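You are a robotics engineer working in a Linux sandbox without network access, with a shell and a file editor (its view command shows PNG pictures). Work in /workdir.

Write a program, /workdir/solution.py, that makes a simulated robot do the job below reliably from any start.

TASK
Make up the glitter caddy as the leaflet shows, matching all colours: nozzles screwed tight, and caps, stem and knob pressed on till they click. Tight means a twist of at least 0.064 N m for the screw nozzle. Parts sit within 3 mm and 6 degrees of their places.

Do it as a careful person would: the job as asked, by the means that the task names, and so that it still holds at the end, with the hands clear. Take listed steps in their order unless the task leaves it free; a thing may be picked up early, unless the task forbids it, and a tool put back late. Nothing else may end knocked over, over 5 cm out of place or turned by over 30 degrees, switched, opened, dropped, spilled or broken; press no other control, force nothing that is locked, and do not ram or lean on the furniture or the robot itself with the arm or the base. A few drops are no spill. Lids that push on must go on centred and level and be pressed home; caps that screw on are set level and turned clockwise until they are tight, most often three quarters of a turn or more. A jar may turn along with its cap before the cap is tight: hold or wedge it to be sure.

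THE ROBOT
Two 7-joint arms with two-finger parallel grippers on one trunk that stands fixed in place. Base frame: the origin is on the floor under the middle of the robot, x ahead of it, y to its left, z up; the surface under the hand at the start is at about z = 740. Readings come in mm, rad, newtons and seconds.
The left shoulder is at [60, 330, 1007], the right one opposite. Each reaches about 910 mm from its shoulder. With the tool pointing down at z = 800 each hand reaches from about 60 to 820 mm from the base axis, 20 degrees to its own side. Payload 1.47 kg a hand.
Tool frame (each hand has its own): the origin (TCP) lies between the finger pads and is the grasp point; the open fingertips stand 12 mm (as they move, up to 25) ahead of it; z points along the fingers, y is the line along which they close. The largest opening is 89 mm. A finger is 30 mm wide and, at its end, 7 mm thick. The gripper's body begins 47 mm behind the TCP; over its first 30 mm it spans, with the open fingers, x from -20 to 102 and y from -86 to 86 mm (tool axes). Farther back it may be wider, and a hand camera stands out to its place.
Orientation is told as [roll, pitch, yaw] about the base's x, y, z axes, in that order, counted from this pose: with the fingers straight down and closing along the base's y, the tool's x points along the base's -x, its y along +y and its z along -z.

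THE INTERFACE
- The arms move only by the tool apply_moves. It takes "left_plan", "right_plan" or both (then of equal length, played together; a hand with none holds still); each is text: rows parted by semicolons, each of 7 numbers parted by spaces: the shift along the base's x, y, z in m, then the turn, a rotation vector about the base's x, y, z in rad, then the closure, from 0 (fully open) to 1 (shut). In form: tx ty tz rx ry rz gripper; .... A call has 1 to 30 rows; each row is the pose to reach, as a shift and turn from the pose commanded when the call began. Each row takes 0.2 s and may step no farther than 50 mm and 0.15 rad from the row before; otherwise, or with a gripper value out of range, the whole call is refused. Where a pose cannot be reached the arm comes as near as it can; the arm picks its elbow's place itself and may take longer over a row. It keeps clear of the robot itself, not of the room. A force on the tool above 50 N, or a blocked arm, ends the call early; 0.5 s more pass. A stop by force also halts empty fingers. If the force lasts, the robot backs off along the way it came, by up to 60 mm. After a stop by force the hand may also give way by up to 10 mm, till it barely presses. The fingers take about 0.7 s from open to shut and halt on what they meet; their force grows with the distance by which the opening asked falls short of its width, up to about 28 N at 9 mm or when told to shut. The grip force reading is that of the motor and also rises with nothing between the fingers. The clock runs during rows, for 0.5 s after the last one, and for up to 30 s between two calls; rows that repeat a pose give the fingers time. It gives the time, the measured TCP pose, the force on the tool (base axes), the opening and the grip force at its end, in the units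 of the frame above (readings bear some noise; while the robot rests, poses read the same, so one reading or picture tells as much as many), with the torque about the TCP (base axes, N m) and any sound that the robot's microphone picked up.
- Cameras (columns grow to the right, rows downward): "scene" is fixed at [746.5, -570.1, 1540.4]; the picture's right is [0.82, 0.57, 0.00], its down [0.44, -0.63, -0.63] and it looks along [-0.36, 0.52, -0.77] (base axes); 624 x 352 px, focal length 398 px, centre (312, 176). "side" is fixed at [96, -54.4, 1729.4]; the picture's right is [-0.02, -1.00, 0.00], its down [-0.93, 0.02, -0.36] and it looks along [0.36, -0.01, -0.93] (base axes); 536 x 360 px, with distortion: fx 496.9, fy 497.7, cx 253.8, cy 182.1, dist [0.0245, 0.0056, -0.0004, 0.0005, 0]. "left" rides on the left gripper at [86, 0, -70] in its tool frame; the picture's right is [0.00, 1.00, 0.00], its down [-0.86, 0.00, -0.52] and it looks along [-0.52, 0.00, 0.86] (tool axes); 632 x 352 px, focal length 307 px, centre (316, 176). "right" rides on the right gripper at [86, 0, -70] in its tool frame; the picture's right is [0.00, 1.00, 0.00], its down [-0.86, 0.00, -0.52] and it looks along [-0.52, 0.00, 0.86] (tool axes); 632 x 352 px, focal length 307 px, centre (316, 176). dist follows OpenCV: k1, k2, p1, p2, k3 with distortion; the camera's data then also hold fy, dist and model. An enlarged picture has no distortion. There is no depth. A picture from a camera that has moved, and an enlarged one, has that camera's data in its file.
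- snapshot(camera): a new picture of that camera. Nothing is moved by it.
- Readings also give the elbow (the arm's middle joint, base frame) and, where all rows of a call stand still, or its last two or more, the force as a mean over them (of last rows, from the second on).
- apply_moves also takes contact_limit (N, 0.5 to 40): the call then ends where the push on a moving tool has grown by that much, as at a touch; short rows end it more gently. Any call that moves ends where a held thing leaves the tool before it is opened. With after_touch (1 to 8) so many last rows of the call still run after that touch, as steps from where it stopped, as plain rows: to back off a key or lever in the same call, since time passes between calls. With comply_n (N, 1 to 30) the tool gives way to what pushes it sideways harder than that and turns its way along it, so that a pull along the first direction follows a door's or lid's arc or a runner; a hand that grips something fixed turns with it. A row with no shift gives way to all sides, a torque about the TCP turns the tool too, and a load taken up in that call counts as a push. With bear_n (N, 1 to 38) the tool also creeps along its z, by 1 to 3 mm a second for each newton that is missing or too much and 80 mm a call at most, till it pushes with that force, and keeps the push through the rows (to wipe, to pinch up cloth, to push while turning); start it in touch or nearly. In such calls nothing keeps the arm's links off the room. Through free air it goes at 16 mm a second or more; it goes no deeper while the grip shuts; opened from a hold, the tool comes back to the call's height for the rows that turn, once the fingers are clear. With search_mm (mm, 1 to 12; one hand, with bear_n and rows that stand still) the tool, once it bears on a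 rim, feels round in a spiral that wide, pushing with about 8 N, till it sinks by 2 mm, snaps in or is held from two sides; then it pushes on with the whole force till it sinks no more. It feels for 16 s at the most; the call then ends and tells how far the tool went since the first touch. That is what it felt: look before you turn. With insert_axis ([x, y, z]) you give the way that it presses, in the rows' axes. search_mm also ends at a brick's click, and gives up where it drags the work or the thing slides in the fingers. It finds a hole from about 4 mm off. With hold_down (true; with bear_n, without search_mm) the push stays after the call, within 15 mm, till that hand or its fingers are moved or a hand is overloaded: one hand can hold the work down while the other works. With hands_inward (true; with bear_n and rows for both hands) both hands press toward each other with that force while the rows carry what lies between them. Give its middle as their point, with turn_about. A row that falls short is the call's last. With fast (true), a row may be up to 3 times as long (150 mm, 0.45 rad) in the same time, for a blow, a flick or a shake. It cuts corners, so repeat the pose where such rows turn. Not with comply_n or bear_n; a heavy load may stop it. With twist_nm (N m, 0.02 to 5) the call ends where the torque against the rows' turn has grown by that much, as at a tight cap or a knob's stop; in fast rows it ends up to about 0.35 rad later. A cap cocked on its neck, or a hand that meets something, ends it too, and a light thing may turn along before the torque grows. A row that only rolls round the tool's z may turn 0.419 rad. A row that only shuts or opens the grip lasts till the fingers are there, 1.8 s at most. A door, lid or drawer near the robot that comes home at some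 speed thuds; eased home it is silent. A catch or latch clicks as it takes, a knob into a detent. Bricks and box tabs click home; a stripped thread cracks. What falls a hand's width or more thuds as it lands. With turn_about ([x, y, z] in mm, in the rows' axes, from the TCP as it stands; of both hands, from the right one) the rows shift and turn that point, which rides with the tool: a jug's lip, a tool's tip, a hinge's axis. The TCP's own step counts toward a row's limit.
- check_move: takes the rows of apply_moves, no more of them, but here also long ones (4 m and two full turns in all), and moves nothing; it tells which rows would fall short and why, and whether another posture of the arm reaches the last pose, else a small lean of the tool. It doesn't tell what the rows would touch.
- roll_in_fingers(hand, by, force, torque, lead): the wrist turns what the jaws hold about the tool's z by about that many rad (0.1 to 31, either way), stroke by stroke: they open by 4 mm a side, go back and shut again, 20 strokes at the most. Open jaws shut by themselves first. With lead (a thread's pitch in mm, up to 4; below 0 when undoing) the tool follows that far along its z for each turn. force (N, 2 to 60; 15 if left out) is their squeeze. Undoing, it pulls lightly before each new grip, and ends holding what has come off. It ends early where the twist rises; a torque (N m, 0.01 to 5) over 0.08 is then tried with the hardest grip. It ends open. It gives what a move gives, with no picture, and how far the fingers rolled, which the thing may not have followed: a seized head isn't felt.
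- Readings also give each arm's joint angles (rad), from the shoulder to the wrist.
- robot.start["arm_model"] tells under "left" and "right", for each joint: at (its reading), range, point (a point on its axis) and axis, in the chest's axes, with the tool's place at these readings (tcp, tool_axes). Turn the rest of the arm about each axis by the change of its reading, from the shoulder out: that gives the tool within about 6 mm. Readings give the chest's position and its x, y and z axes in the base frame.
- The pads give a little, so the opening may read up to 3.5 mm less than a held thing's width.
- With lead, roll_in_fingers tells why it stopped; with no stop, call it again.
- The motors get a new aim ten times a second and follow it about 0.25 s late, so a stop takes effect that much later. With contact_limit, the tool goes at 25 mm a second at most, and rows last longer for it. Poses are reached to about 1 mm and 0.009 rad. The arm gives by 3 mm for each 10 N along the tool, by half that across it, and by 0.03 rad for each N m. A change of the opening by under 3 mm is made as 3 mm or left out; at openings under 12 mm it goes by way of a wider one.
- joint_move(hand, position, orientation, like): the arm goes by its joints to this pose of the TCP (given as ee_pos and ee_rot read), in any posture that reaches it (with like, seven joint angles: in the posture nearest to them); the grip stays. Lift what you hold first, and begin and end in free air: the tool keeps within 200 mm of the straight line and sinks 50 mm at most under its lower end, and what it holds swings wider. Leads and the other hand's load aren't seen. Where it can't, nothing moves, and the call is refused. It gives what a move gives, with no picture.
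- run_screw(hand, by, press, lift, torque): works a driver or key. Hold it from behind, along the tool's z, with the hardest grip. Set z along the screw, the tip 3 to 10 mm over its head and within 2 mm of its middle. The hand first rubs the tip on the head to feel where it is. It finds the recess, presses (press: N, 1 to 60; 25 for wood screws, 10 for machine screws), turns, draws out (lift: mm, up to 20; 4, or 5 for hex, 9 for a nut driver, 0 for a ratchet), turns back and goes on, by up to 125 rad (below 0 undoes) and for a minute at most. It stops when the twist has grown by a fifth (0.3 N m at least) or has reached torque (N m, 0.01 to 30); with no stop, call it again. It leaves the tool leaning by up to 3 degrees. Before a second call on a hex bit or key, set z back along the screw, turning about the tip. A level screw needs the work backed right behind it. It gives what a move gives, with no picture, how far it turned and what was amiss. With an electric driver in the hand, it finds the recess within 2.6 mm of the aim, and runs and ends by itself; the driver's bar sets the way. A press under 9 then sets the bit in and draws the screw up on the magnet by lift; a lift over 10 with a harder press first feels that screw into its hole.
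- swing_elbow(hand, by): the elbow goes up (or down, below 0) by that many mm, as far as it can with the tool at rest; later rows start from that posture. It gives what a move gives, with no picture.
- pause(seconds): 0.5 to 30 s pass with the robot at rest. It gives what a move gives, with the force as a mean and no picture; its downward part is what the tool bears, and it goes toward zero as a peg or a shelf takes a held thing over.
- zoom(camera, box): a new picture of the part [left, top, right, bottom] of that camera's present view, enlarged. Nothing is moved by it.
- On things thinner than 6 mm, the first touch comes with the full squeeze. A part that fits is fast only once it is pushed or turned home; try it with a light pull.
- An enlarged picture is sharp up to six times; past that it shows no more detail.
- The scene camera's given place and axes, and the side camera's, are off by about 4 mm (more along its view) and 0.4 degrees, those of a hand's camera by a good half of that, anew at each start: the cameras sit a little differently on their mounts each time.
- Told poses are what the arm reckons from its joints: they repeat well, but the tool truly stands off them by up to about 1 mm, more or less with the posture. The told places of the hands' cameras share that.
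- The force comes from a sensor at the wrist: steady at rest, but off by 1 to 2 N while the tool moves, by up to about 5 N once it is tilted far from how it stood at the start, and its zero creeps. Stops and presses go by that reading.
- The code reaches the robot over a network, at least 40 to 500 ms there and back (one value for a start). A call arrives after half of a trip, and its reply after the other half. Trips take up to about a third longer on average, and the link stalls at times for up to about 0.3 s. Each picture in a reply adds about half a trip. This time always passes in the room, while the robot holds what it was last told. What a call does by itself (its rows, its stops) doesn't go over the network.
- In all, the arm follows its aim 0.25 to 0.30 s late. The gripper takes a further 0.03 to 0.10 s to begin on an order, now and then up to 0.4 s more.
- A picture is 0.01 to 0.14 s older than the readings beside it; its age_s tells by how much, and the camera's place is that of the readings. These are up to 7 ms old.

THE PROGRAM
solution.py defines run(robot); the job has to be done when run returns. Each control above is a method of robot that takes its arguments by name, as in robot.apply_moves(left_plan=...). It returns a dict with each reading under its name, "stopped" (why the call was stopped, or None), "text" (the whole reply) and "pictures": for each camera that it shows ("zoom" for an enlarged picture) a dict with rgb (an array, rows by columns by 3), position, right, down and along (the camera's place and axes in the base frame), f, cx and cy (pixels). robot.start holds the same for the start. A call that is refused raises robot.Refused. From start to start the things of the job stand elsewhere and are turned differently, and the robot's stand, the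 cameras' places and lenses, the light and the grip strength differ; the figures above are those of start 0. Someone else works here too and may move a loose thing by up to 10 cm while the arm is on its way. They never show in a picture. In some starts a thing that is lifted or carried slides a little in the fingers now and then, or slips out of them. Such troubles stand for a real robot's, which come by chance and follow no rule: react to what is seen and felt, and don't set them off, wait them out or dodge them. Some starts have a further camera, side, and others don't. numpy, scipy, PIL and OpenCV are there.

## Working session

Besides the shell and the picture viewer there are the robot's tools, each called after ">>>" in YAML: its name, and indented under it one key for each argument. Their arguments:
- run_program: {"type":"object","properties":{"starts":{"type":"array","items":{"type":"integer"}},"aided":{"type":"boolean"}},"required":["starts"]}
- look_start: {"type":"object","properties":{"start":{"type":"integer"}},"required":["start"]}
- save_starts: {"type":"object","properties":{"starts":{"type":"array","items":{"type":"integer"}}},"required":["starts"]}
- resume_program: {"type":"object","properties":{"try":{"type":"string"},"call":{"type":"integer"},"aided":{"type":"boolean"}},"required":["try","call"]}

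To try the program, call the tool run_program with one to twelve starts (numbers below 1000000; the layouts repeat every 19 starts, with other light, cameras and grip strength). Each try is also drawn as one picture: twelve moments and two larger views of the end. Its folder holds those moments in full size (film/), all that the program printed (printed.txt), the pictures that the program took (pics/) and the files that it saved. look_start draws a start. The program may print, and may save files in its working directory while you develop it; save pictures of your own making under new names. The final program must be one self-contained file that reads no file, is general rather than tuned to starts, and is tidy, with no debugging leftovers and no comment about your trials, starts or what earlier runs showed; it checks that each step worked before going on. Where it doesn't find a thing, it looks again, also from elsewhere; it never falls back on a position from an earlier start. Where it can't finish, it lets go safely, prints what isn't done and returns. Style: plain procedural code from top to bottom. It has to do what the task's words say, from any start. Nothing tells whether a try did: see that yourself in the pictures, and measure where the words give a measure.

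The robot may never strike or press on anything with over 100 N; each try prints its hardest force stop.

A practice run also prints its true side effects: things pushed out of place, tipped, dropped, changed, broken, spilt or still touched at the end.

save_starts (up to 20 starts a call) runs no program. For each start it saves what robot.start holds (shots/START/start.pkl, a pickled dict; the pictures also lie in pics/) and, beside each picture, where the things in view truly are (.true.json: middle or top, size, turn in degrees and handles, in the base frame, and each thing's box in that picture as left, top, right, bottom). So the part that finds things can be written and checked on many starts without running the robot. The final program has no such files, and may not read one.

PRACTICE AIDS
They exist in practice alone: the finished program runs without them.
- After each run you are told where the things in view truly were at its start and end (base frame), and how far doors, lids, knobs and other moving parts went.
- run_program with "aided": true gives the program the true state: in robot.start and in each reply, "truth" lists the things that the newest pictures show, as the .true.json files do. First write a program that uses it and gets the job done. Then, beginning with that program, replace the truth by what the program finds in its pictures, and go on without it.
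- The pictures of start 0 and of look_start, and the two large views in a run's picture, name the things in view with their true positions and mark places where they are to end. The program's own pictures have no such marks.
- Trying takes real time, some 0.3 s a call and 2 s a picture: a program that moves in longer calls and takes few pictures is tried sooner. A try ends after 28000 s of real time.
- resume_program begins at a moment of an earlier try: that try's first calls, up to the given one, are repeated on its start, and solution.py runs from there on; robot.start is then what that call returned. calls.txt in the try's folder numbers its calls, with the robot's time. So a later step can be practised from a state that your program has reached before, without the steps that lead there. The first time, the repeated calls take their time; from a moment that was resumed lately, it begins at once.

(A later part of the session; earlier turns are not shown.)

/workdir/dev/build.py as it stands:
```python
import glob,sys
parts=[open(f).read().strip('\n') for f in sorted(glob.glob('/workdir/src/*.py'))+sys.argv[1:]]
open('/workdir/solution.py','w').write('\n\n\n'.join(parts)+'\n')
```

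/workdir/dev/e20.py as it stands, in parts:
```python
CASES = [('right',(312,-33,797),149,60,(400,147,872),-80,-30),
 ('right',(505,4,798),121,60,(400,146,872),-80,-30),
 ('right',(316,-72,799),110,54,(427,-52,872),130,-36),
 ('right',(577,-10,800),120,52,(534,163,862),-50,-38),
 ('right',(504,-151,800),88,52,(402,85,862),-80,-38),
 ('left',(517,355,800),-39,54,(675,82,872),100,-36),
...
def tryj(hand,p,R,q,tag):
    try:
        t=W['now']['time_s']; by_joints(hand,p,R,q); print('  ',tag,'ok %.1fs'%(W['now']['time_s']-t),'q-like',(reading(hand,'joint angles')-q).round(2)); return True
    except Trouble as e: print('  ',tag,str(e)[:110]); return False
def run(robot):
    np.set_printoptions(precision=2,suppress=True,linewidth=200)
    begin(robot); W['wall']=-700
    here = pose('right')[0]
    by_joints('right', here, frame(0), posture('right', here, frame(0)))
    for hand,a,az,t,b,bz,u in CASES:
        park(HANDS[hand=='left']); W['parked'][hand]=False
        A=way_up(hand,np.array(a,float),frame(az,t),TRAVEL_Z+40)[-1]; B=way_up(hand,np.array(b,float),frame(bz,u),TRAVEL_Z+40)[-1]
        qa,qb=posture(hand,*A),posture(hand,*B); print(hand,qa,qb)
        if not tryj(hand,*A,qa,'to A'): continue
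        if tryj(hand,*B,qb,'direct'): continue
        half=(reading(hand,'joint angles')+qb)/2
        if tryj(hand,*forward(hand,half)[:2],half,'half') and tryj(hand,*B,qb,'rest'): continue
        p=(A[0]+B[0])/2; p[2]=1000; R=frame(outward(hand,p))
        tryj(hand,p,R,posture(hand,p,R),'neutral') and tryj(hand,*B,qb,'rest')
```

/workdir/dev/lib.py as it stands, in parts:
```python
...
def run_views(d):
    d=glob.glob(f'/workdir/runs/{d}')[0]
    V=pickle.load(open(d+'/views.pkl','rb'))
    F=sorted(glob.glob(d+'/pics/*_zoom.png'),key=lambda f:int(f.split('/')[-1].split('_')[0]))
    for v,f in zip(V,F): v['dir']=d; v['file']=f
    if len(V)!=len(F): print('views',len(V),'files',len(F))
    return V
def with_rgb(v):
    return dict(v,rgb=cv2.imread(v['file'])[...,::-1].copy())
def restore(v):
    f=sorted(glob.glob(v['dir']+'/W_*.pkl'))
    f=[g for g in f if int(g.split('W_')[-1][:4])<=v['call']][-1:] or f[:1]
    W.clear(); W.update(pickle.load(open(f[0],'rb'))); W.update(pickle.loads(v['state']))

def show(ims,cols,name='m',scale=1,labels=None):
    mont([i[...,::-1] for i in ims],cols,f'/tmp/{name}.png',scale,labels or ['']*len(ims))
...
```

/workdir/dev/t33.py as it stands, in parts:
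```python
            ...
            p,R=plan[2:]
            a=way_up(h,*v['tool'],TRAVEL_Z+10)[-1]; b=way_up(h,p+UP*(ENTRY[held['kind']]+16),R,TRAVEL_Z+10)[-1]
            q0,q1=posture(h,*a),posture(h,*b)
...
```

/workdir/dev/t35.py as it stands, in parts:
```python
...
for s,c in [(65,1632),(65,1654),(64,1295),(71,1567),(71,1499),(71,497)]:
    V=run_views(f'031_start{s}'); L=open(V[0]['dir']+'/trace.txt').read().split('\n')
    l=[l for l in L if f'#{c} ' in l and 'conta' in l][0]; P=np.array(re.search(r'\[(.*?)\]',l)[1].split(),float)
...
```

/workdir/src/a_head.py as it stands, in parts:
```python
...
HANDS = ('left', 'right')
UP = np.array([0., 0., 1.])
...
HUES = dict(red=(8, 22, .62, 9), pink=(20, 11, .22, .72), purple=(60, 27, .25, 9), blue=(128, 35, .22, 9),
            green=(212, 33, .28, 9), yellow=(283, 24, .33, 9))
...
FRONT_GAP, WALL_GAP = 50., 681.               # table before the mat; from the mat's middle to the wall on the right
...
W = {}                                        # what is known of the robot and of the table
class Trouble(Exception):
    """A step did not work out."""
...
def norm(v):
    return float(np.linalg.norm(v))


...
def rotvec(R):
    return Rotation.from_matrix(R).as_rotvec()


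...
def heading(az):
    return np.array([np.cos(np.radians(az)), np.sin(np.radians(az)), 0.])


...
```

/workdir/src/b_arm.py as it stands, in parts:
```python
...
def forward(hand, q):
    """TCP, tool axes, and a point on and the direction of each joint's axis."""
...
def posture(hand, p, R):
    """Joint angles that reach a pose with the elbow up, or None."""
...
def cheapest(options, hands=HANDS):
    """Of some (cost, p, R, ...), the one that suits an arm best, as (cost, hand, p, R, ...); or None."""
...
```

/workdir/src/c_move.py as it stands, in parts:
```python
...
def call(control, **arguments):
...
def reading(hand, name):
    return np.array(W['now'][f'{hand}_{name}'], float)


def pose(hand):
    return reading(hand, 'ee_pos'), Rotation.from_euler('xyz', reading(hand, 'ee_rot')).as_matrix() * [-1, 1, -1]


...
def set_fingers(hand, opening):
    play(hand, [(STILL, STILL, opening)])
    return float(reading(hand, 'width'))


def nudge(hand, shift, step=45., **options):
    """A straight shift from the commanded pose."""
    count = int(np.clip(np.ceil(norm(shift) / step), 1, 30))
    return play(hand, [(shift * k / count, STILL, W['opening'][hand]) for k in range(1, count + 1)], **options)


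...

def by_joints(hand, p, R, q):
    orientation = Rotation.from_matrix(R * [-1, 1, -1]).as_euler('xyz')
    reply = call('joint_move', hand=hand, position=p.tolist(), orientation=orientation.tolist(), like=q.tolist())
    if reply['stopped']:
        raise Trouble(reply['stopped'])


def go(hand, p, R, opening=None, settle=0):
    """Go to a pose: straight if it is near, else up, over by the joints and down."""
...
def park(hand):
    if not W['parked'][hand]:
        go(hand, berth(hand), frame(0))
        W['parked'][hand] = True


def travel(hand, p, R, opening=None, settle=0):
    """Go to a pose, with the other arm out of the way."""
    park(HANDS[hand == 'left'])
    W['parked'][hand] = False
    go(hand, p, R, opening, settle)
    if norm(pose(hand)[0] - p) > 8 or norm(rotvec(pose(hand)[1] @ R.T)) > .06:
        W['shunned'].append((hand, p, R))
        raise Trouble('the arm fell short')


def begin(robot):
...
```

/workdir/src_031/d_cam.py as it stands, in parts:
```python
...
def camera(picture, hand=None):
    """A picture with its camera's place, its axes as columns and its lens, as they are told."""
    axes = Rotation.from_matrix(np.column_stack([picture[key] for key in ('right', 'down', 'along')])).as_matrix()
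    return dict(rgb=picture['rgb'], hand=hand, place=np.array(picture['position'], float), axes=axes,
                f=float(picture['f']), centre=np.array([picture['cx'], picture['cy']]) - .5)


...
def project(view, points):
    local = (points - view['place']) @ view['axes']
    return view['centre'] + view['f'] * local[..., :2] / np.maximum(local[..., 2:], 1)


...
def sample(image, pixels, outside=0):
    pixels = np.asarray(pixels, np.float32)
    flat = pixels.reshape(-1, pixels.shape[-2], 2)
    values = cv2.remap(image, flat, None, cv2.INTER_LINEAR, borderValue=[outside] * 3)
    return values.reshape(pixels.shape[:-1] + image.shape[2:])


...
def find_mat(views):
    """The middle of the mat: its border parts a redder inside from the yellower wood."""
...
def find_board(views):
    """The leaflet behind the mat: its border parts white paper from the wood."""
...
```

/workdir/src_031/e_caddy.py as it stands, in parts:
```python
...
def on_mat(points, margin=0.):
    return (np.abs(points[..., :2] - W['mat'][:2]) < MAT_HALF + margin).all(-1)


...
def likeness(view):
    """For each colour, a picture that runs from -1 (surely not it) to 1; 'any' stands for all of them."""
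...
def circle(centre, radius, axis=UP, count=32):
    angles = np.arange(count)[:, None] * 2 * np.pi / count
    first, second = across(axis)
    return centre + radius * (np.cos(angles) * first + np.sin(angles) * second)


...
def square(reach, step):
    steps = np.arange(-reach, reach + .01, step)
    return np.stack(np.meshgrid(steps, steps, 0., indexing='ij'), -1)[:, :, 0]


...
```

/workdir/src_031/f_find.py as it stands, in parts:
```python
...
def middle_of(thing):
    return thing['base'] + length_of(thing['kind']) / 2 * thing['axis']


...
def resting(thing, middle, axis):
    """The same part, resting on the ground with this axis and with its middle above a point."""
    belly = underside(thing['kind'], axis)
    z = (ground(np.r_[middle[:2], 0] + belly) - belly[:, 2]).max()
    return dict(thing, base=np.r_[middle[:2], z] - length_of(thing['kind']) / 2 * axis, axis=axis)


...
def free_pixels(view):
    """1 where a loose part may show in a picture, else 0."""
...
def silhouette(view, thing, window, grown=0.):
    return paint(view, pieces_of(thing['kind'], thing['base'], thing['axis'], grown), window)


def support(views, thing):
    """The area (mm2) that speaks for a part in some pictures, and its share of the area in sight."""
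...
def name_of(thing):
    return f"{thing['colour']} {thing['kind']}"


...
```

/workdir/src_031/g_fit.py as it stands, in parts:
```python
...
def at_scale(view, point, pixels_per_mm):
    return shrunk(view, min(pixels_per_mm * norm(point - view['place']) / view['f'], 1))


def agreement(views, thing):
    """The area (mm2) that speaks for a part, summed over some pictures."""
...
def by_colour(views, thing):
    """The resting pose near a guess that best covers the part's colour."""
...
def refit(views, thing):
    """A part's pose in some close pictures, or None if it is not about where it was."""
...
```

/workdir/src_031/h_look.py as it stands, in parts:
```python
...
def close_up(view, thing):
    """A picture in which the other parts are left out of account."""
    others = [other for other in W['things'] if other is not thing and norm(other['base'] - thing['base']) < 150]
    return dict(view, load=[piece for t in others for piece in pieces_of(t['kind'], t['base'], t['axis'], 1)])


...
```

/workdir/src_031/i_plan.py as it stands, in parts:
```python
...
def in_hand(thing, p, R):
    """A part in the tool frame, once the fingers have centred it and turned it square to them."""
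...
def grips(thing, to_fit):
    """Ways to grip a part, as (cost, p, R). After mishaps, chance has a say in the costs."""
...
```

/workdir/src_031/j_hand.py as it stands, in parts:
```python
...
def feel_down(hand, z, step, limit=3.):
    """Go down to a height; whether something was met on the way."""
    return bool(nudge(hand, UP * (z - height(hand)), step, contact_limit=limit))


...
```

>>> run_program:
  starts: [68]
  aided: true

```text
start 68: the program crashed; ended at 58 s after 13 calls; force stops 1, the hardest at 64 N; side effects: none; picture: runs/032_start68/film.png
truly, at the start (base frame, mm): cup caddy middle [590.0, 190.0, 762.0], turned -90.0 degrees; glitter bottle middle [615.0, 365.0, 777.0], turned -175.0 degrees; glitter bottle middle [661.0, 301.0, 777.0], turned -159.0 degrees; glitter bottle middle [517.0, -66.0, 777.0], turned -85.0 degrees; glitter bottle middle [704.0, 199.0, 777.0], turned 85.0 degrees; glitter bottle middle [650.0, 449.0, 777.0], turned -107.0 degrees; glitter bottle middle [453.0, -80.0, 777.0], turned -177.0 degrees; screw nozzle middle [556.0, 509.0, 756.0], turned -42.0 degrees; nozzle cap middle [656.0, -160.0, 747.0], turned -165.0 degrees; screw nozzle middle [588.0, -61.0, 756.0], turned -124.0 degrees; nozzle cap middle [434.0, 327.0, 753.0], turned -123.0 degrees; screw nozzle middle [457.0, 121.0, 756.0], turned 1.0 degrees; nozzle cap middle [584.0, 42.0, 753.0], turned 120.0 degrees; screw nozzle middle [455.0, 1.0, 756.0], turned -24.0 degrees; nozzle cap middle [536.0, 377.0, 753.0], turned 63.0 degrees; screw nozzle middle [528.0, 61.0, 756.0], turned -177.0 degrees
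truly, at the end (base frame, mm): cup caddy middle [590.0, 190.0, 762.0], turned -90.0 degrees; glitter bottle middle [615.0, 365.0, 777.0], turned -175.0 degrees; glitter bottle middle [661.0, 301.0, 777.0], turned -159.0 degrees; glitter bottle middle [517.0, -66.0, 777.0], turned -85.0 degrees; glitter bottle middle [704.0, 199.0, 777.0], turned 85.0 degrees; glitter bottle middle [650.0, 449.0, 777.0], turned -107.0 degrees; glitter bottle middle [453.0, -80.0, 777.0], turned -177.0 degrees; screw nozzle middle [556.0, 509.0, 756.0], turned -42.0 degrees; nozzle cap middle [656.0, -160.0, 747.0], turned -165.0 degrees; screw nozzle middle [588.0, -61.0, 756.0], turned -124.0 degrees; nozzle cap middle [434.0, 327.0, 753.0], turned -123.0 degrees; screw nozzle middle [457.0, 121.0, 756.0], turned 1.0 degrees; nozzle cap middle [584.0, 42.0, 753.0], turned 120.0 degrees; screw nozzle middle [455.0, 1.0, 756.0], turned -24.0 degrees; nozzle cap middle [536.0, 377.0, 753.0], turned 63.0 degrees; screw nozzle middle [528.0, 61.0, 756.0], turned -177.0 degrees
right [ 0.39  0.18  0.01  2.08  0.78  1.65 -2.47] [0.82 0.2  0.02 1.96 0.62 0.74 1.82]
   to A ok 4.4s q-like [ 0.06  0.   -0.06 -0.    0.01  0.01 -0.  ]
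   direct ok 5.8s q-like [ 0.04 -0.   -0.04  0.    0.01 -0.   -0.01]
right [ 0.23  0.48  0.06  1.68  0.97  1.47 -2.2 ] [0.82 0.2  0.02 1.96 0.62 0.74 1.82]
   to A ok 5.5s q-like [-0.03  0.    0.04  0.   -0.01 -0.01  0.  ]
   direct ok 5.5s q-like [ 0.01 -0.   -0.01  0.    0.01 -0.   -0.  ]
right [ 0.34 -0.32 -0.06  2.6   1.02  1.2  -2.2 ] [ 0.92  0.07  0.01  2.06 -0.65  1.25 -1.05]
   to A ok 5.5s q-like [ 0.  0. -0. -0.  0. -0.  0.]
   direct ok 2.9s q-like [-0.14  0.    0.14 -0.   -0.01  0.01  0.01]
right [ 0.2   0.65  0.07  1.36  0.83  1.49 -2.06] [0.55 0.87 0.08 0.89 0.6  1.47 1.39]
   to A ok 2.7s q-like [-0.02 -0.    0.03  0.   -0.02 -0.01  0.01]
   direct ok 4.8s q-like [-0.   -0.    0.    0.01 -0.   -0.01 -0.  ]
right [ 0.04  0.03 -0.01  2.24  1.06  1.12 -2.13] [ 0.72  0.05 -0.01  2.15  0.86  0.77  1.52]
   to A ok 5.0s q-like [-0.01 -0.    0.01  0.   -0.   -0.    0.  ]
   direct ok 5.1s q-like [-0.3  -0.    0.31  0.   -0.02 -0.02  0.01]
Traceback (most recent call last):
  File "solution.py", line 1684, in run
    park(HANDS[hand=='left']); W['parked'][hand]=False
    ~~~~^^^^^^^^^^^^^^^^^^^^^
  File "solution.py", line 420, in park
    go(hand, berth(hand), frame(0))
    ~~^^^^^^^^^^^^^^^^^^^^^^^^^^^^^
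  File "solution.py", line 411, in go
    by_joints(hand, *sinking[0], q)
    ~~~~~~~~~^^^^^^^^^^^^^^^^^^^^^^
  File "solution.py", line 393, in by_joints
    raise Trouble(reply['stopped'])
<run_path>.Trouble: stopped (right hand): the force on the tool passed its limit at 64 N (the readings are from after the stop); the commanded pose is now the measured one
```

```bash
cd /workdir; python - <<'E'
s=open('dev/e20.py').read()
s=s.replace("begin(robot); W['wall']=-700\n","""begin(robot); pictures = robot.start['pictures']
    views = [camera(pictures[name]) for name in ('left', 'right', 'scene')]
    W['mat'] = find_mat(views)[0]; W['wall'], W['board'] = W['mat'][1] - WALL_GAP, find_board(views)
""")
s=s.replace("    for hand,a,az,t,b,bz,u in CASES:\n","""    T=[t for t in robot.start['truth'] if 'screw nozzle' in t['name']]; t=min(T,key=lambda t:norm(np.array(t['centre'])-[500,-100,756])); print(t)
    thing=dict(kind='nozzle',colour='red',axis=heading(t['yaw']+90),base=np.array(t['centre'])-15.5*heading(t['yaw']+90))
    _,hand,p,R=cheapest(grips(thing,False),['right']); travel(hand,p+40*UP,R,34,2); feel_down(hand,p[2],3); print(set_fingers(hand,0)); W['held'][hand]=in_hand(thing,*pose(hand)); nudge(hand,170*UP)
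    for hand,a,az,t,b,bz,u in [c for c in CASES if c[0]=='right']:
""").replace("TRAVEL_Z+40","TRAVEL_Z+10")
s=s.replace("        if tryj(hand,*B,qb,'direct')","        print('   w',reading(hand,'width'))\n        if tryj(hand,*B,qb,'direct')")
open('dev/e20.py','w').write(s)
E
python dev/build.py dev/e20.py
```

```text
(no output)
```

>>> run_program:
  starts: [68]
  aided: true

```text
start 68: the program ran to its end; ended at 75 s after 25 calls; force stops 0; side effects: gel nozzle yellow is still touched; picture: runs/033_start68/film.png
truly, at the start (base frame, mm): cup caddy middle [590.0, 190.0, 762.0], turned -90.0 degrees; glitter bottle middle [615.0, 365.0, 777.0], turned -175.0 degrees; glitter bottle middle [661.0, 301.0, 777.0], turned -159.0 degrees; glitter bottle middle [517.0, -66.0, 777.0], turned -85.0 degrees; glitter bottle middle [704.0, 199.0, 777.0], turned 85.0 degrees; glitter bottle middle [650.0, 449.0, 777.0], turned -107.0 degrees; glitter bottle middle [453.0, -80.0, 777.0], turned -177.0 degrees; screw nozzle middle [556.0, 509.0, 756.0], turned -42.0 degrees; nozzle cap middle [656.0, -160.0, 747.0], turned -165.0 degrees; screw nozzle middle [588.0, -61.0, 756.0], turned -124.0 degrees; nozzle cap middle [434.0, 327.0, 753.0], turned -123.0 degrees; screw nozzle middle [457.0, 121.0, 756.0], turned 1.0 degrees; nozzle cap middle [584.0, 42.0, 753.0], turned 120.0 degrees; screw nozzle middle [455.0, 1.0, 756.0], turned -24.0 degrees; nozzle cap middle [536.0, 377.0, 753.0], turned 63.0 degrees; screw nozzle middle [528.0, 61.0, 756.0], turned -177.0 degrees
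truly, at the end (base frame, mm): cup caddy middle [590.0, 190.0, 762.0], turned -90.0 degrees; glitter bottle middle [615.0, 365.0, 777.0], turned -175.0 degrees; glitter bottle middle [661.0, 301.0, 777.0], turned -159.0 degrees; glitter bottle middle [517.0, -66.0, 777.0], turned -85.0 degrees; glitter bottle middle [704.0, 199.0, 777.0], turned 85.0 degrees; glitter bottle middle [650.0, 449.0, 777.0], turned -107.0 degrees; glitter bottle middle [453.0, -80.0, 777.0], turned -177.0 degrees; screw nozzle middle [556.0, 509.0, 756.0], turned -42.0 degrees; nozzle cap middle [656.0, -160.0, 747.0], turned -165.0 degrees; screw nozzle middle [424.0, 100.0, 924.0], turned 170.0 degrees; nozzle cap middle [434.0, 327.0, 753.0], turned -123.0 degrees; screw nozzle middle [457.0, 121.0, 756.0], turned 1.0 degrees; nozzle cap middle [584.0, 42.0, 753.0], turned 120.0 degrees; screw nozzle middle [455.0, 1.0, 756.0], turned -24.0 degrees; nozzle cap middle [536.0, 377.0, 753.0], turned 63.0 degrees; screw nozzle middle [528.0, 61.0, 756.0], turned -177.0 degrees
{'name': 'screw nozzle', 'centre': [588.0, -61.0, 756.0], 'size': [19.0, 19.0, 31.0], 'yaw': -124.0, 'tilt': 90, 'foot_top_z': [746.0, 765.0]}
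31.3
right [ 0.39  0.22  0.01  2.1   0.78  1.6  -2.5 ] [0.82 0.23 0.03 1.98 0.64 0.7  1.79]
   to A ok 6.0s q-like [ 0.01 -0.   -0.01 -0.    0.    0.   -0.  ]
   w 31.3
   direct joint_move was refused: it found no way there; nothing moved
   half ok 3.8s q-like [-0.04 -0.    0.04  0.   -0.01 -0.01  0.  ]
   rest ok 3.4s q-like [ 0.03 -0.   -0.03  0.    0.01 -0.   -0.  ]
right [ 0.23  0.52  0.06  1.69  0.98  1.43 -2.23] [0.82 0.23 0.03 1.98 0.65 0.7  1.79]
   to A joint_move was refused: it found no way there; nothing moved
right [ 0.34 -0.26 -0.05  2.62  1.05  1.17 -2.27] [ 0.92  0.1   0.    2.09 -0.66  1.2  -1.02]
   to A ok 5.9s q-like [ 0.  0. -0. -0. -0.  0.  0.]
   w 31.3
   direct ok 3.0s q-like [-0.07 -0.    0.07  0.   -0.    0.    0.  ]
right [ 0.2   0.67  0.08  1.38  0.83  1.45 -2.09] [0.55 0.88 0.08 0.96 0.61 1.41 1.34]
   to A ok 3.0s q-like [-0.02  0.    0.04 -0.   -0.02 -0.01  0.01]
   w 31.3
   direct joint_move was refused: it found no way there; nothing moved
   half ok 3.2s q-like [-0.01 -0.    0.01  0.01 -0.   -0.01 -0.  ]
   rest ok 3.0s q-like [ 0.01 -0.01 -0.03  0.01  0.02 -0.   -0.01]
right [ 0.04  0.07 -0.    2.25  1.09  1.09 -2.18] [0.72 0.09 0.   2.18 0.92 0.72 1.45]
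   to A ok 6.3s q-like [ 0.12  0.   -0.12 -0.    0.    0.01 -0.  ]
   w 31.3
   direct joint_move was refused: it found no way there; nothing moved
   half ok 3.3s q-like [-0.1   0.    0.1  -0.   -0.01 -0.    0.  ]
   rest ok 3.1s q-like [-0.17  0.    0.17  0.   -0.02 -0.01  0.01]
right [ 0.15  0.02 -0.01  2.22  0.5   1.58 -2.6 ] [ 1.12  0.21 -0.02  2.01 -0.95  0.92 -1.27]
   to A ok 5.7s q-like [ 0.03  0.   -0.04 -0.   -0.    0.   -0.  ]
   w 31.3
   direct ok 3.1s q-like [-0.07  0.    0.08 -0.   -0.02  0.01  0.01]
```

```bash
cd /workdir; python - <<'E'
def sub(f,a,b):
    s=open(f).read(); assert s.count(a)==1,(f,a,s.count(a)); open(f,'w').write(s.replace(a,b))
sub('src/c_move.py','''def by_joints(hand, p, R, q):
    orientation = Rotation.from_matrix(R * [-1, 1, -1]).as_euler('xyz')
    reply = call('joint_move', hand=hand, position=p.tolist(), orientation=orientation.tolist(), like=q.tolist())
    if reply['stopped']:
''','''def by_joints(hand, p, R, q, splits=2):
    """Turn the joints to a posture. A way that the robot refuses is taken in halves."""
    orientation = Rotation.from_matrix(R * [-1, 1, -1]).as_euler('xyz')
    try:
        reply = call('joint_move', hand=hand, position=p.tolist(), orientation=orientation.tolist(), like=q.tolist())
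    except Trouble:
        if not splits:
            raise
        half = (reading(hand, 'joint angles') + q) / 2
        by_joints(hand, *forward(hand, half)[:2], half, splits - 1)
        return by_joints(hand, p, R, q, splits - 1)
    if reply['stopped']:
''')
sub('src/c_move.py','''    """Go to a pose, with the other arm out of the way."""
    park(HANDS[hand == 'left'])
    W['parked'][hand] = False
    go(hand, p, R, opening, settle)
    if norm(pose(hand)[0] - p) > 8 or norm(rotvec(pose(hand)[1] @ R.T)) > .06:
        W['shunned'].append((hand, p, R))
        raise Trouble('the arm fell short')
''','''    """Go to a pose, with the other arm out of the way. A pose that is not reached is shunned afterwards."""
    park(HANDS[hand == 'left'])
    W['parked'][hand] = False
    W['shunned'].append((hand, p, R))
    go(hand, p, R, opening, settle)
    if norm(pose(hand)[0] - p) > 8 or norm(rotvec(pose(hand)[1] @ R.T)) > .06:
        raise Trouble('the arm fell short')
    W['shunned'].pop()
''')
E
cat > dev/t36.py <<'E'
from lib import *
ims=[];lab=[]
for s in range(64,76):
    V=run_views(f'031_start{s}'); U=[v for v in V if v['ctx'][-1]=='survey']
    groups=[[U[0]]]
    for a,b in zip(U,U[1:]):
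        if V.index(b) if 0 else b['call']-a['call']>6 or len(groups[-1])==9: groups.append([])
        groups[-1].append(b)
    for g in groups[:2]:
        nxt=[v for v in V if v['call']>g[-1]['call']]
        restore(nxt[0] if nxt else g[-1]); fit_=W['fitted']
        G=W['mat']+square(500,5); cnt=0
        for v in g:
            v=with_rgb(v); cnt=cnt+sample(cv2.erode(free_pixels(v),np.ones((15,15)),borderValue=0),project(v,G))
        im=np.uint8(np.clip(cnt,0,3)[...,None]*[60,60,60]+(cnt>.5)[...,None]*70); im[on_mat(G,2)&~on_mat(G,-3)]=(255,0,0)
        for t in W['things']:
            ij=((middle_of(t)-W['mat'])[:2]+500)/5; cv2.circle(im,(int(ij[1]),int(ij[0])),2,(0,160,0),-1)
        ims.append(im[40:160][::-1,::-1]); lab.append('%d #%d n%d'%(s,g[0]['call'],len(g)))
show(ims,5,scale=1.8,labels=lab)
E
python dev/t36.py
```

```text
(no output)
```

View /tmp/m.png

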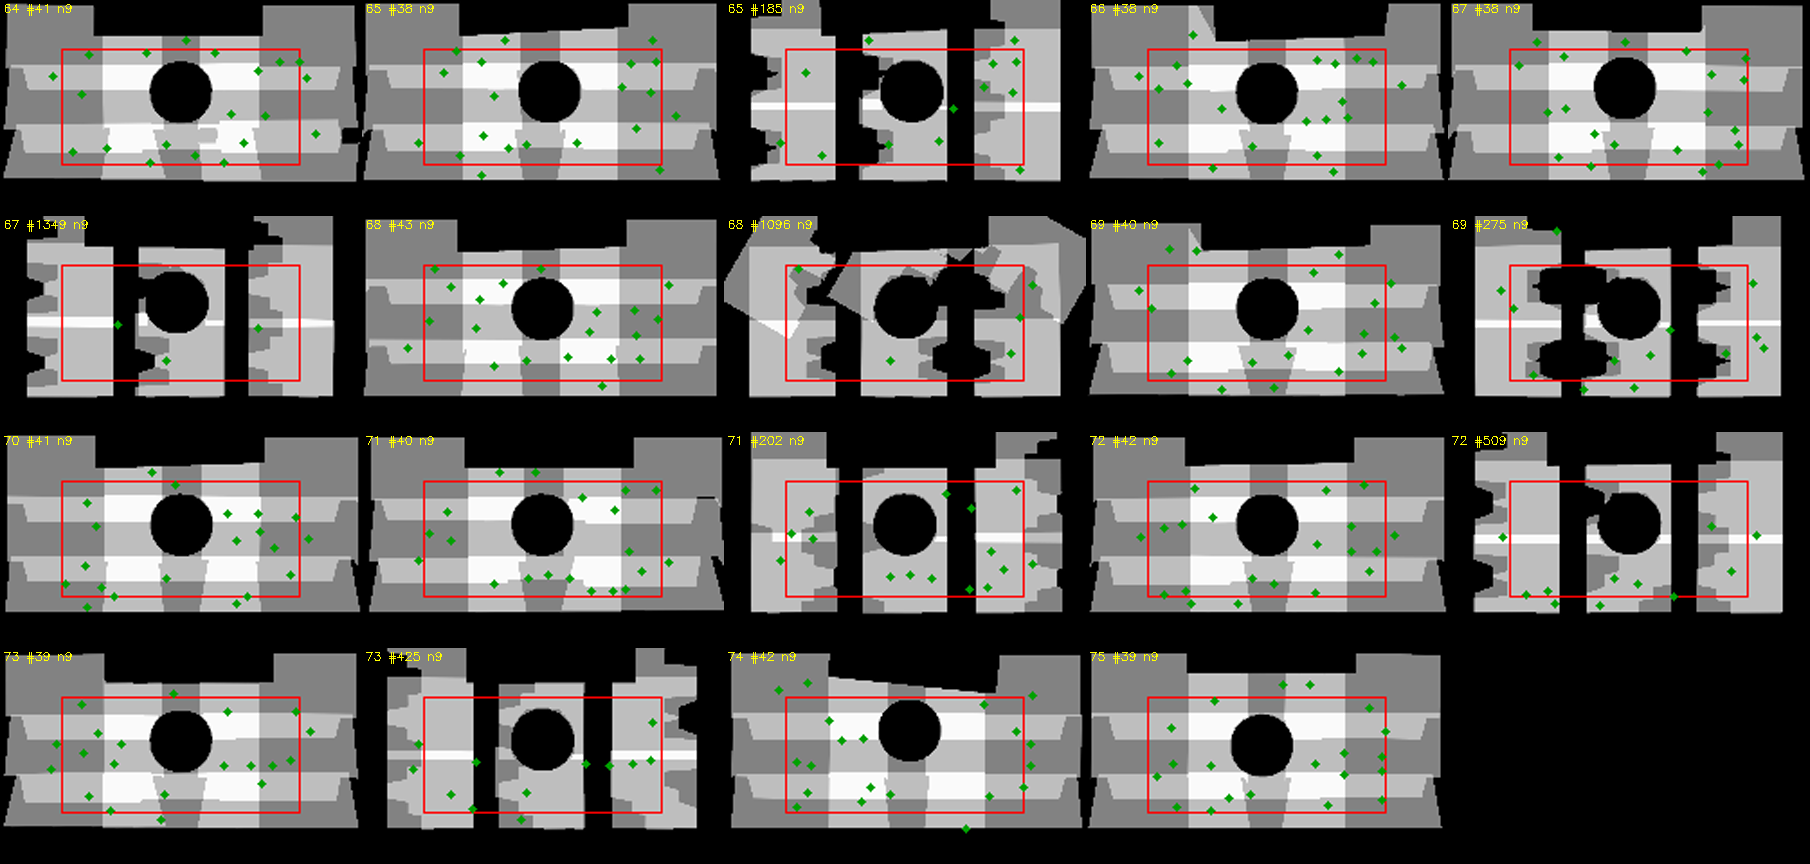

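```bash
cd /workdir; cat > dev/t37.py <<'E'
from lib import *
import re,time
out=[]
for s in map(int,sys.argv[1:]):
    V=run_views(f'031_start{s}'); L=open(V[0]['dir']+'/trace.txt').read().split('\n')
    I=[v for v in V if v['ctx'][-1]=='inspect']; k=0
    while k+1<len(I):
        a,b=I[k],I[k+1]
        if norm(a['point']-b['point'])>0: k+=1; continue
        k+=2; restore(a); thing=min(W['things'],key=lambda t:norm(middle_of(t)-a['point']))
        if thing['kind']=='stem' or norm(middle_of(thing)-a['point'])>1: continue
        views=[close_up(with_rgb(v),thing) for v in (a,b)]
        found=refit(views,thing)
        if found is None: print(s,b['call'],name_of(thing),'none'); continue
        fine=[at_scale(v,middle_of(thing),3) for v in views]
        sil=[silhouette(v,found,None)*free_pixels(v) for v in fine]; tot=sum(m.sum() for m in sil)
        cols={c:sum((m*(likeness(v)[c]>0)).sum() for m,v in zip(sil,fine))/tot for c in list(HUES)+['white']}
        tr=[t['name'] for t in b['truth'] if norm(middle_of(found)-t['centre'])<14]
        alt={}
        for kind in ('nozzle','cap'):
            if kind!=found['kind'] and found['kind'] in ('nozzle','cap'):
                o=by_colour(fine,resting(dict(found,kind=kind),middle_of(found),found['axis'])); alt=(agreement(fine,o),*support(fine,o))
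        out.append((s,b['call'],name_of(thing),agreement(fine,found),support(fine,found),cols,alt,tr))
        print(s,b['call'],name_of(thing),'ag %.0f area %.0f share %.2f'%(agreement(fine,found),*support(fine,found)),' '.join('%s%.2f'%(c[:2],x) for c,x in cols.items() if x>.03),'| alt ag %.0f area %.0f share %.2f'%alt if alt else '',tr,flush=True)
E
(python dev/t37.py 64 65 66 67 68 69 > /tmp/id1.txt 2>&1 &) ; timeout 570 python dev/t37.py 71 72 70 73 74 75 > /tmp/id2.txt 2>&1; wc -l /tmp/id?.txt; cat /tmp/id?.txt | awk '{print}' | sort -k4,4 -k3,3 -k10,10n | awk '{k=$3" "$4; if(c[k]++<4) print}' | cut -c1-170
```

```text
  185 /tmp/id1.txt
  192 /tmp/id2.txt
  377 total
69 267 blue bottle none
74 299 blue bottle ag 1214 area 607 share 0.75 bl0.41 wh0.32  ['glitter bottle']
68 201 blue bottle ag 1238 area 619 share 0.76 bl0.41 wh0.33  ['glitter bottle']
69 304 blue bottle ag 2240 area 1127 share 0.76 bl0.38 gr0.05 wh0.47  ['glitter bottle']
67 64 green bottle ag 833 area 416 share 0.52 gr0.43 ye0.06 wh0.12  ['glitter bottle']
71 65 green bottle ag 849 area 424 share 0.53 gr0.46 ye0.05 wh0.12  ['glitter bottle']
73 65 green bottle ag 866 area 433 share 0.54 gr0.46 ye0.07 wh0.12  ['glitter bottle']
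69 65 green bottle ag 887 area 443 share 0.55 gr0.46 ye0.06 wh0.12  ['glitter bottle']
71 297 purple bottle none
72 191 purple bottle ag 1085 area 543 share 0.68 pi0.06 pu0.56 wh0.13  ['glitter bottle']
64 219 purple bottle ag 1215 area 607 share 0.75 pi0.10 pu0.47 wh0.15  ['glitter bottle']
73 188 purple bottle ag 1210 area 605 share 0.75 pi0.08 pu0.48 wh0.15  ['glitter bottle']
71 232 red bottle ag 838 area 419 share 0.52 pi0.11 pu0.58 wh0.14  ['glitter bottle']
67 129 red bottle ag 856 area 428 share 0.53 re0.43 pi0.04 wh0.10  ['glitter bottle']
65 129 red bottle ag 878 area 439 share 0.54 re0.42 pi0.05 wh0.12  ['glitter bottle']
74 127 red bottle ag 887 area 444 share 0.55 re0.50 pi0.05 wh0.12  ['glitter bottle']
67 157 white bottle ag 877 area 439 share 0.54 wh0.53  ['glitter bottle']
70 202 white bottle ag 893 area 447 share 0.55 wh0.55  ['glitter bottle']
74 156 white bottle ag 883 area 441 share 0.55 wh0.53  ['glitter bottle']
64 185 white bottle ag 901 area 451 share 0.56 wh0.52  ['glitter bottle']
74 99 yellow bottle ag 847 area 423 share 0.52 ye0.50 wh0.10  ['glitter bottle']
69 93 yellow bottle ag 877 area 439 share 0.54 ye0.59 wh0.08  ['glitter bottle']
70 96 yellow bottle ag 889 area 444 share 0.55 ye0.56 wh0.09  ['glitter bottle']
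73 99 yellow bottle ag 917 area 458 share 0.57 ye0.55 wh0.10  ['glitter bottle']
65 1871 blue cap ag 480 area 240 share 0.86 bl0.83 wh0.05 | alt ag 333 area 166 share 0.42 ['nozzle cap']
66 1385 blue cap ag 479 area 240 share 0.88 bl0.88 | alt ag 349 area 174 share 0.45 ['nozzle cap']
68 1694 blue cap ag 487 area 244 share 0.89 bl0.89 wh0.03 | alt ag 356 area 178 share 0.47 ['nozzle cap']
65 1894 blue cap ag 484 area 242 share 0.90 bl0.89 wh0.04 | alt ag 351 area 175 share 0.47 ['nozzle cap']
67 1115 green cap ag 475 area 237 share 0.86 gr0.87 ye0.03 | alt ag 331 area 165 share 0.43 ['nozzle cap']
68 1342 green cap ag 481 area 241 share 0.86 gr0.87 | alt ag 333 area 167 share 0.42 ['nozzle cap']
71 1414 green cap ag 470 area 235 share 0.86 gr0.87 | alt ag 333 area 166 share 0.43 ['nozzle cap']
73 1352 green cap ag 467 area 233 share 0.86 gr0.87 | alt ag 340 area 170 share 0.46 ['nozzle cap']
74 1591 purple cap ag 507 area 253 share 0.92 pu0.92 | alt ag 405 area 203 share 0.54 []
75 2435 purple cap ag 504 area 252 share 0.92 pi0.04 pu0.92 | alt ag 362 area 181 share 0.48 []
66 1343 purple cap ag 506 area 253 share 0.93 pu0.93 | alt ag 374 area 187 share 0.48 []
68 1624 purple cap ag 500 area 250 share 0.93 pi0.04 pu0.92 | alt ag 369 area 184 share 0.48 []
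68 1480 red cap ag 472 area 236 share 0.87 re0.87 | alt ag 336 area 168 share 0.44 ['nozzle cap']
70 1512 red cap ag 475 area 238 share 0.88 re0.90 | alt ag 337 area 168 share 0.45 ['nozzle cap']
75 2318 red cap ag 497 area 248 share 0.90 re0.90 | alt ag 366 area 183 share 0.47 ['nozzle cap']
67 1256 red cap ag 485 area 243 share 0.91 re0.90 | alt ag 355 area 177 share 0.47 ['nozzle cap']
67 1343 white cap none
65 1642 white cap ag 221 area 111 share 0.41 wh0.59 | alt ag 139 area 69 share 0.19 []
65 1778 white cap ag 256 area 128 share 0.47 wh0.64 | alt ag 172 area 86 share 0.23 []
65 1709 white cap ag 267 area 133 share 0.49 wh0.66 | alt ag 184 area 92 share 0.25 []
65 1446 yellow cap none
74 1370 yellow cap ag 476 area 238 share 0.87 ye0.92 | alt ag 333 area 166 share 0.44 ['nozzle cap']
68 1435 yellow cap ag 475 area 237 share 0.88 ye0.93 | alt ag 344 area 172 share 0.46 ['nozzle cap']
65 1427 yellow cap ag 480 area 240 share 0.89 ye0.93 | alt ag 342 area 171 share 0.45 ['nozzle cap']
66 1474 pink knob ag 847 area 424 share 0.55 re0.19 pi0.68  []
73 1940 pink knob ag 978 area 489 share 0.63 re0.28 pi0.78  []
68 1774 pink knob ag 1121 area 560 share 0.73 re0.25 pi0.72  []
70 1781 pink knob ag 1118 area 559 share 0.73 re0.11 pi0.70  []
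68 1088 blue nozzle none
68 1142 blue nozzle none
74 1139 blue nozzle ag 686 area 343 share 0.89 bl0.88 wh0.04 | alt ag 519 area 246 share 0.87 ['screw nozzle']
64 966 blue nozzle ag 743 area 371 share 0.92 bl0.91 wh0.04 | alt ag 535 area 251 share 0.90 ['screw nozzle']
71 571 green nozzle none
71 525 green nozzle ag 270 area 92 share 0.21 re0.67 pi0.09 gr0.05 wh0.07 | alt ag 185 area 44 share 0.16 ['glitter bottle']
71 540 green nozzle ag 266 area 90 share 0.21 re0.66 pi0.09 gr0.05 wh0.10 | alt ag 184 area 41 share 0.15 ['glitter bottle']
71 557 green nozzle ag 269 area 91 share 0.21 re0.66 pi0.09 gr0.05 wh0.10 | alt ag 187 area 46 share 0.16 ['glitter bottle']
66 771 purple nozzle ag 694 area 346 share 0.91 pu0.93 | alt ag 527 area 249 share 0.89 ['screw nozzle']
65 1040 purple nozzle ag 698 area 349 share 0.92 pi0.05 pu0.92 | alt ag 519 area 245 share 0.88 ['screw nozzle']
73 853 purple nozzle ag 727 area 363 share 0.92 pi0.04 pu0.91 | alt ag 537 area 253 share 0.90 ['screw nozzle']
68 856 purple nozzle ag 734 area 367 share 0.94 pu0.95 | alt ag 535 area 253 share 0.90 ['screw nozzle']
65 548 red nozzle ag 374 area 187 share 0.57 re0.70 | alt ag 395 area 189 share 0.90 ['nozzle cap']
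65 567 red nozzle ag 377 area 188 share 0.57 re0.70 | alt ag 403 area 193 share 0.92 ['nozzle cap']
65 588 red nozzle ag 381 area 190 share 0.58 re0.70 | alt ag 401 area 192 share 0.92 ['nozzle cap']
71 1042 red nozzle ag 729 area 254 share 0.58 re0.81 pi0.06 wh0.03 | alt ag 497 area 128 share 0.45 ['glitter bottle']
65 839 white nozzle ag 502 area 273 share 0.65 wh0.79 | alt ag 408 area 204 share 0.73 []
73 697 white nozzle ag 528 area 264 share 0.69 wh0.80 | alt ag 455 area 216 share 0.76 []
66 657 white nozzle ag 557 area 278 share 0.72 wh0.81 | alt ag 435 area 199 share 0.70 []
75 1140 white nozzle ag 563 area 282 share 0.73 wh0.85 | alt ag 482 area 228 share 0.80 []
72 562 yellow nozzle none
72 536 yellow nozzle ag 377 area 189 share 0.58 ye0.74 | alt ag 373 area 177 share 0.85 ['nozzle cap']
66 445 yellow nozzle ag 700 area 348 share 0.91 ye0.95 | alt ag 514 area 240 share 0.85 ['screw nozzle']
74 483 yellow nozzle ag 732 area 366 share 0.93 ye0.96 | alt ag 509 area 230 share 0.82 ['screw nozzle']
```

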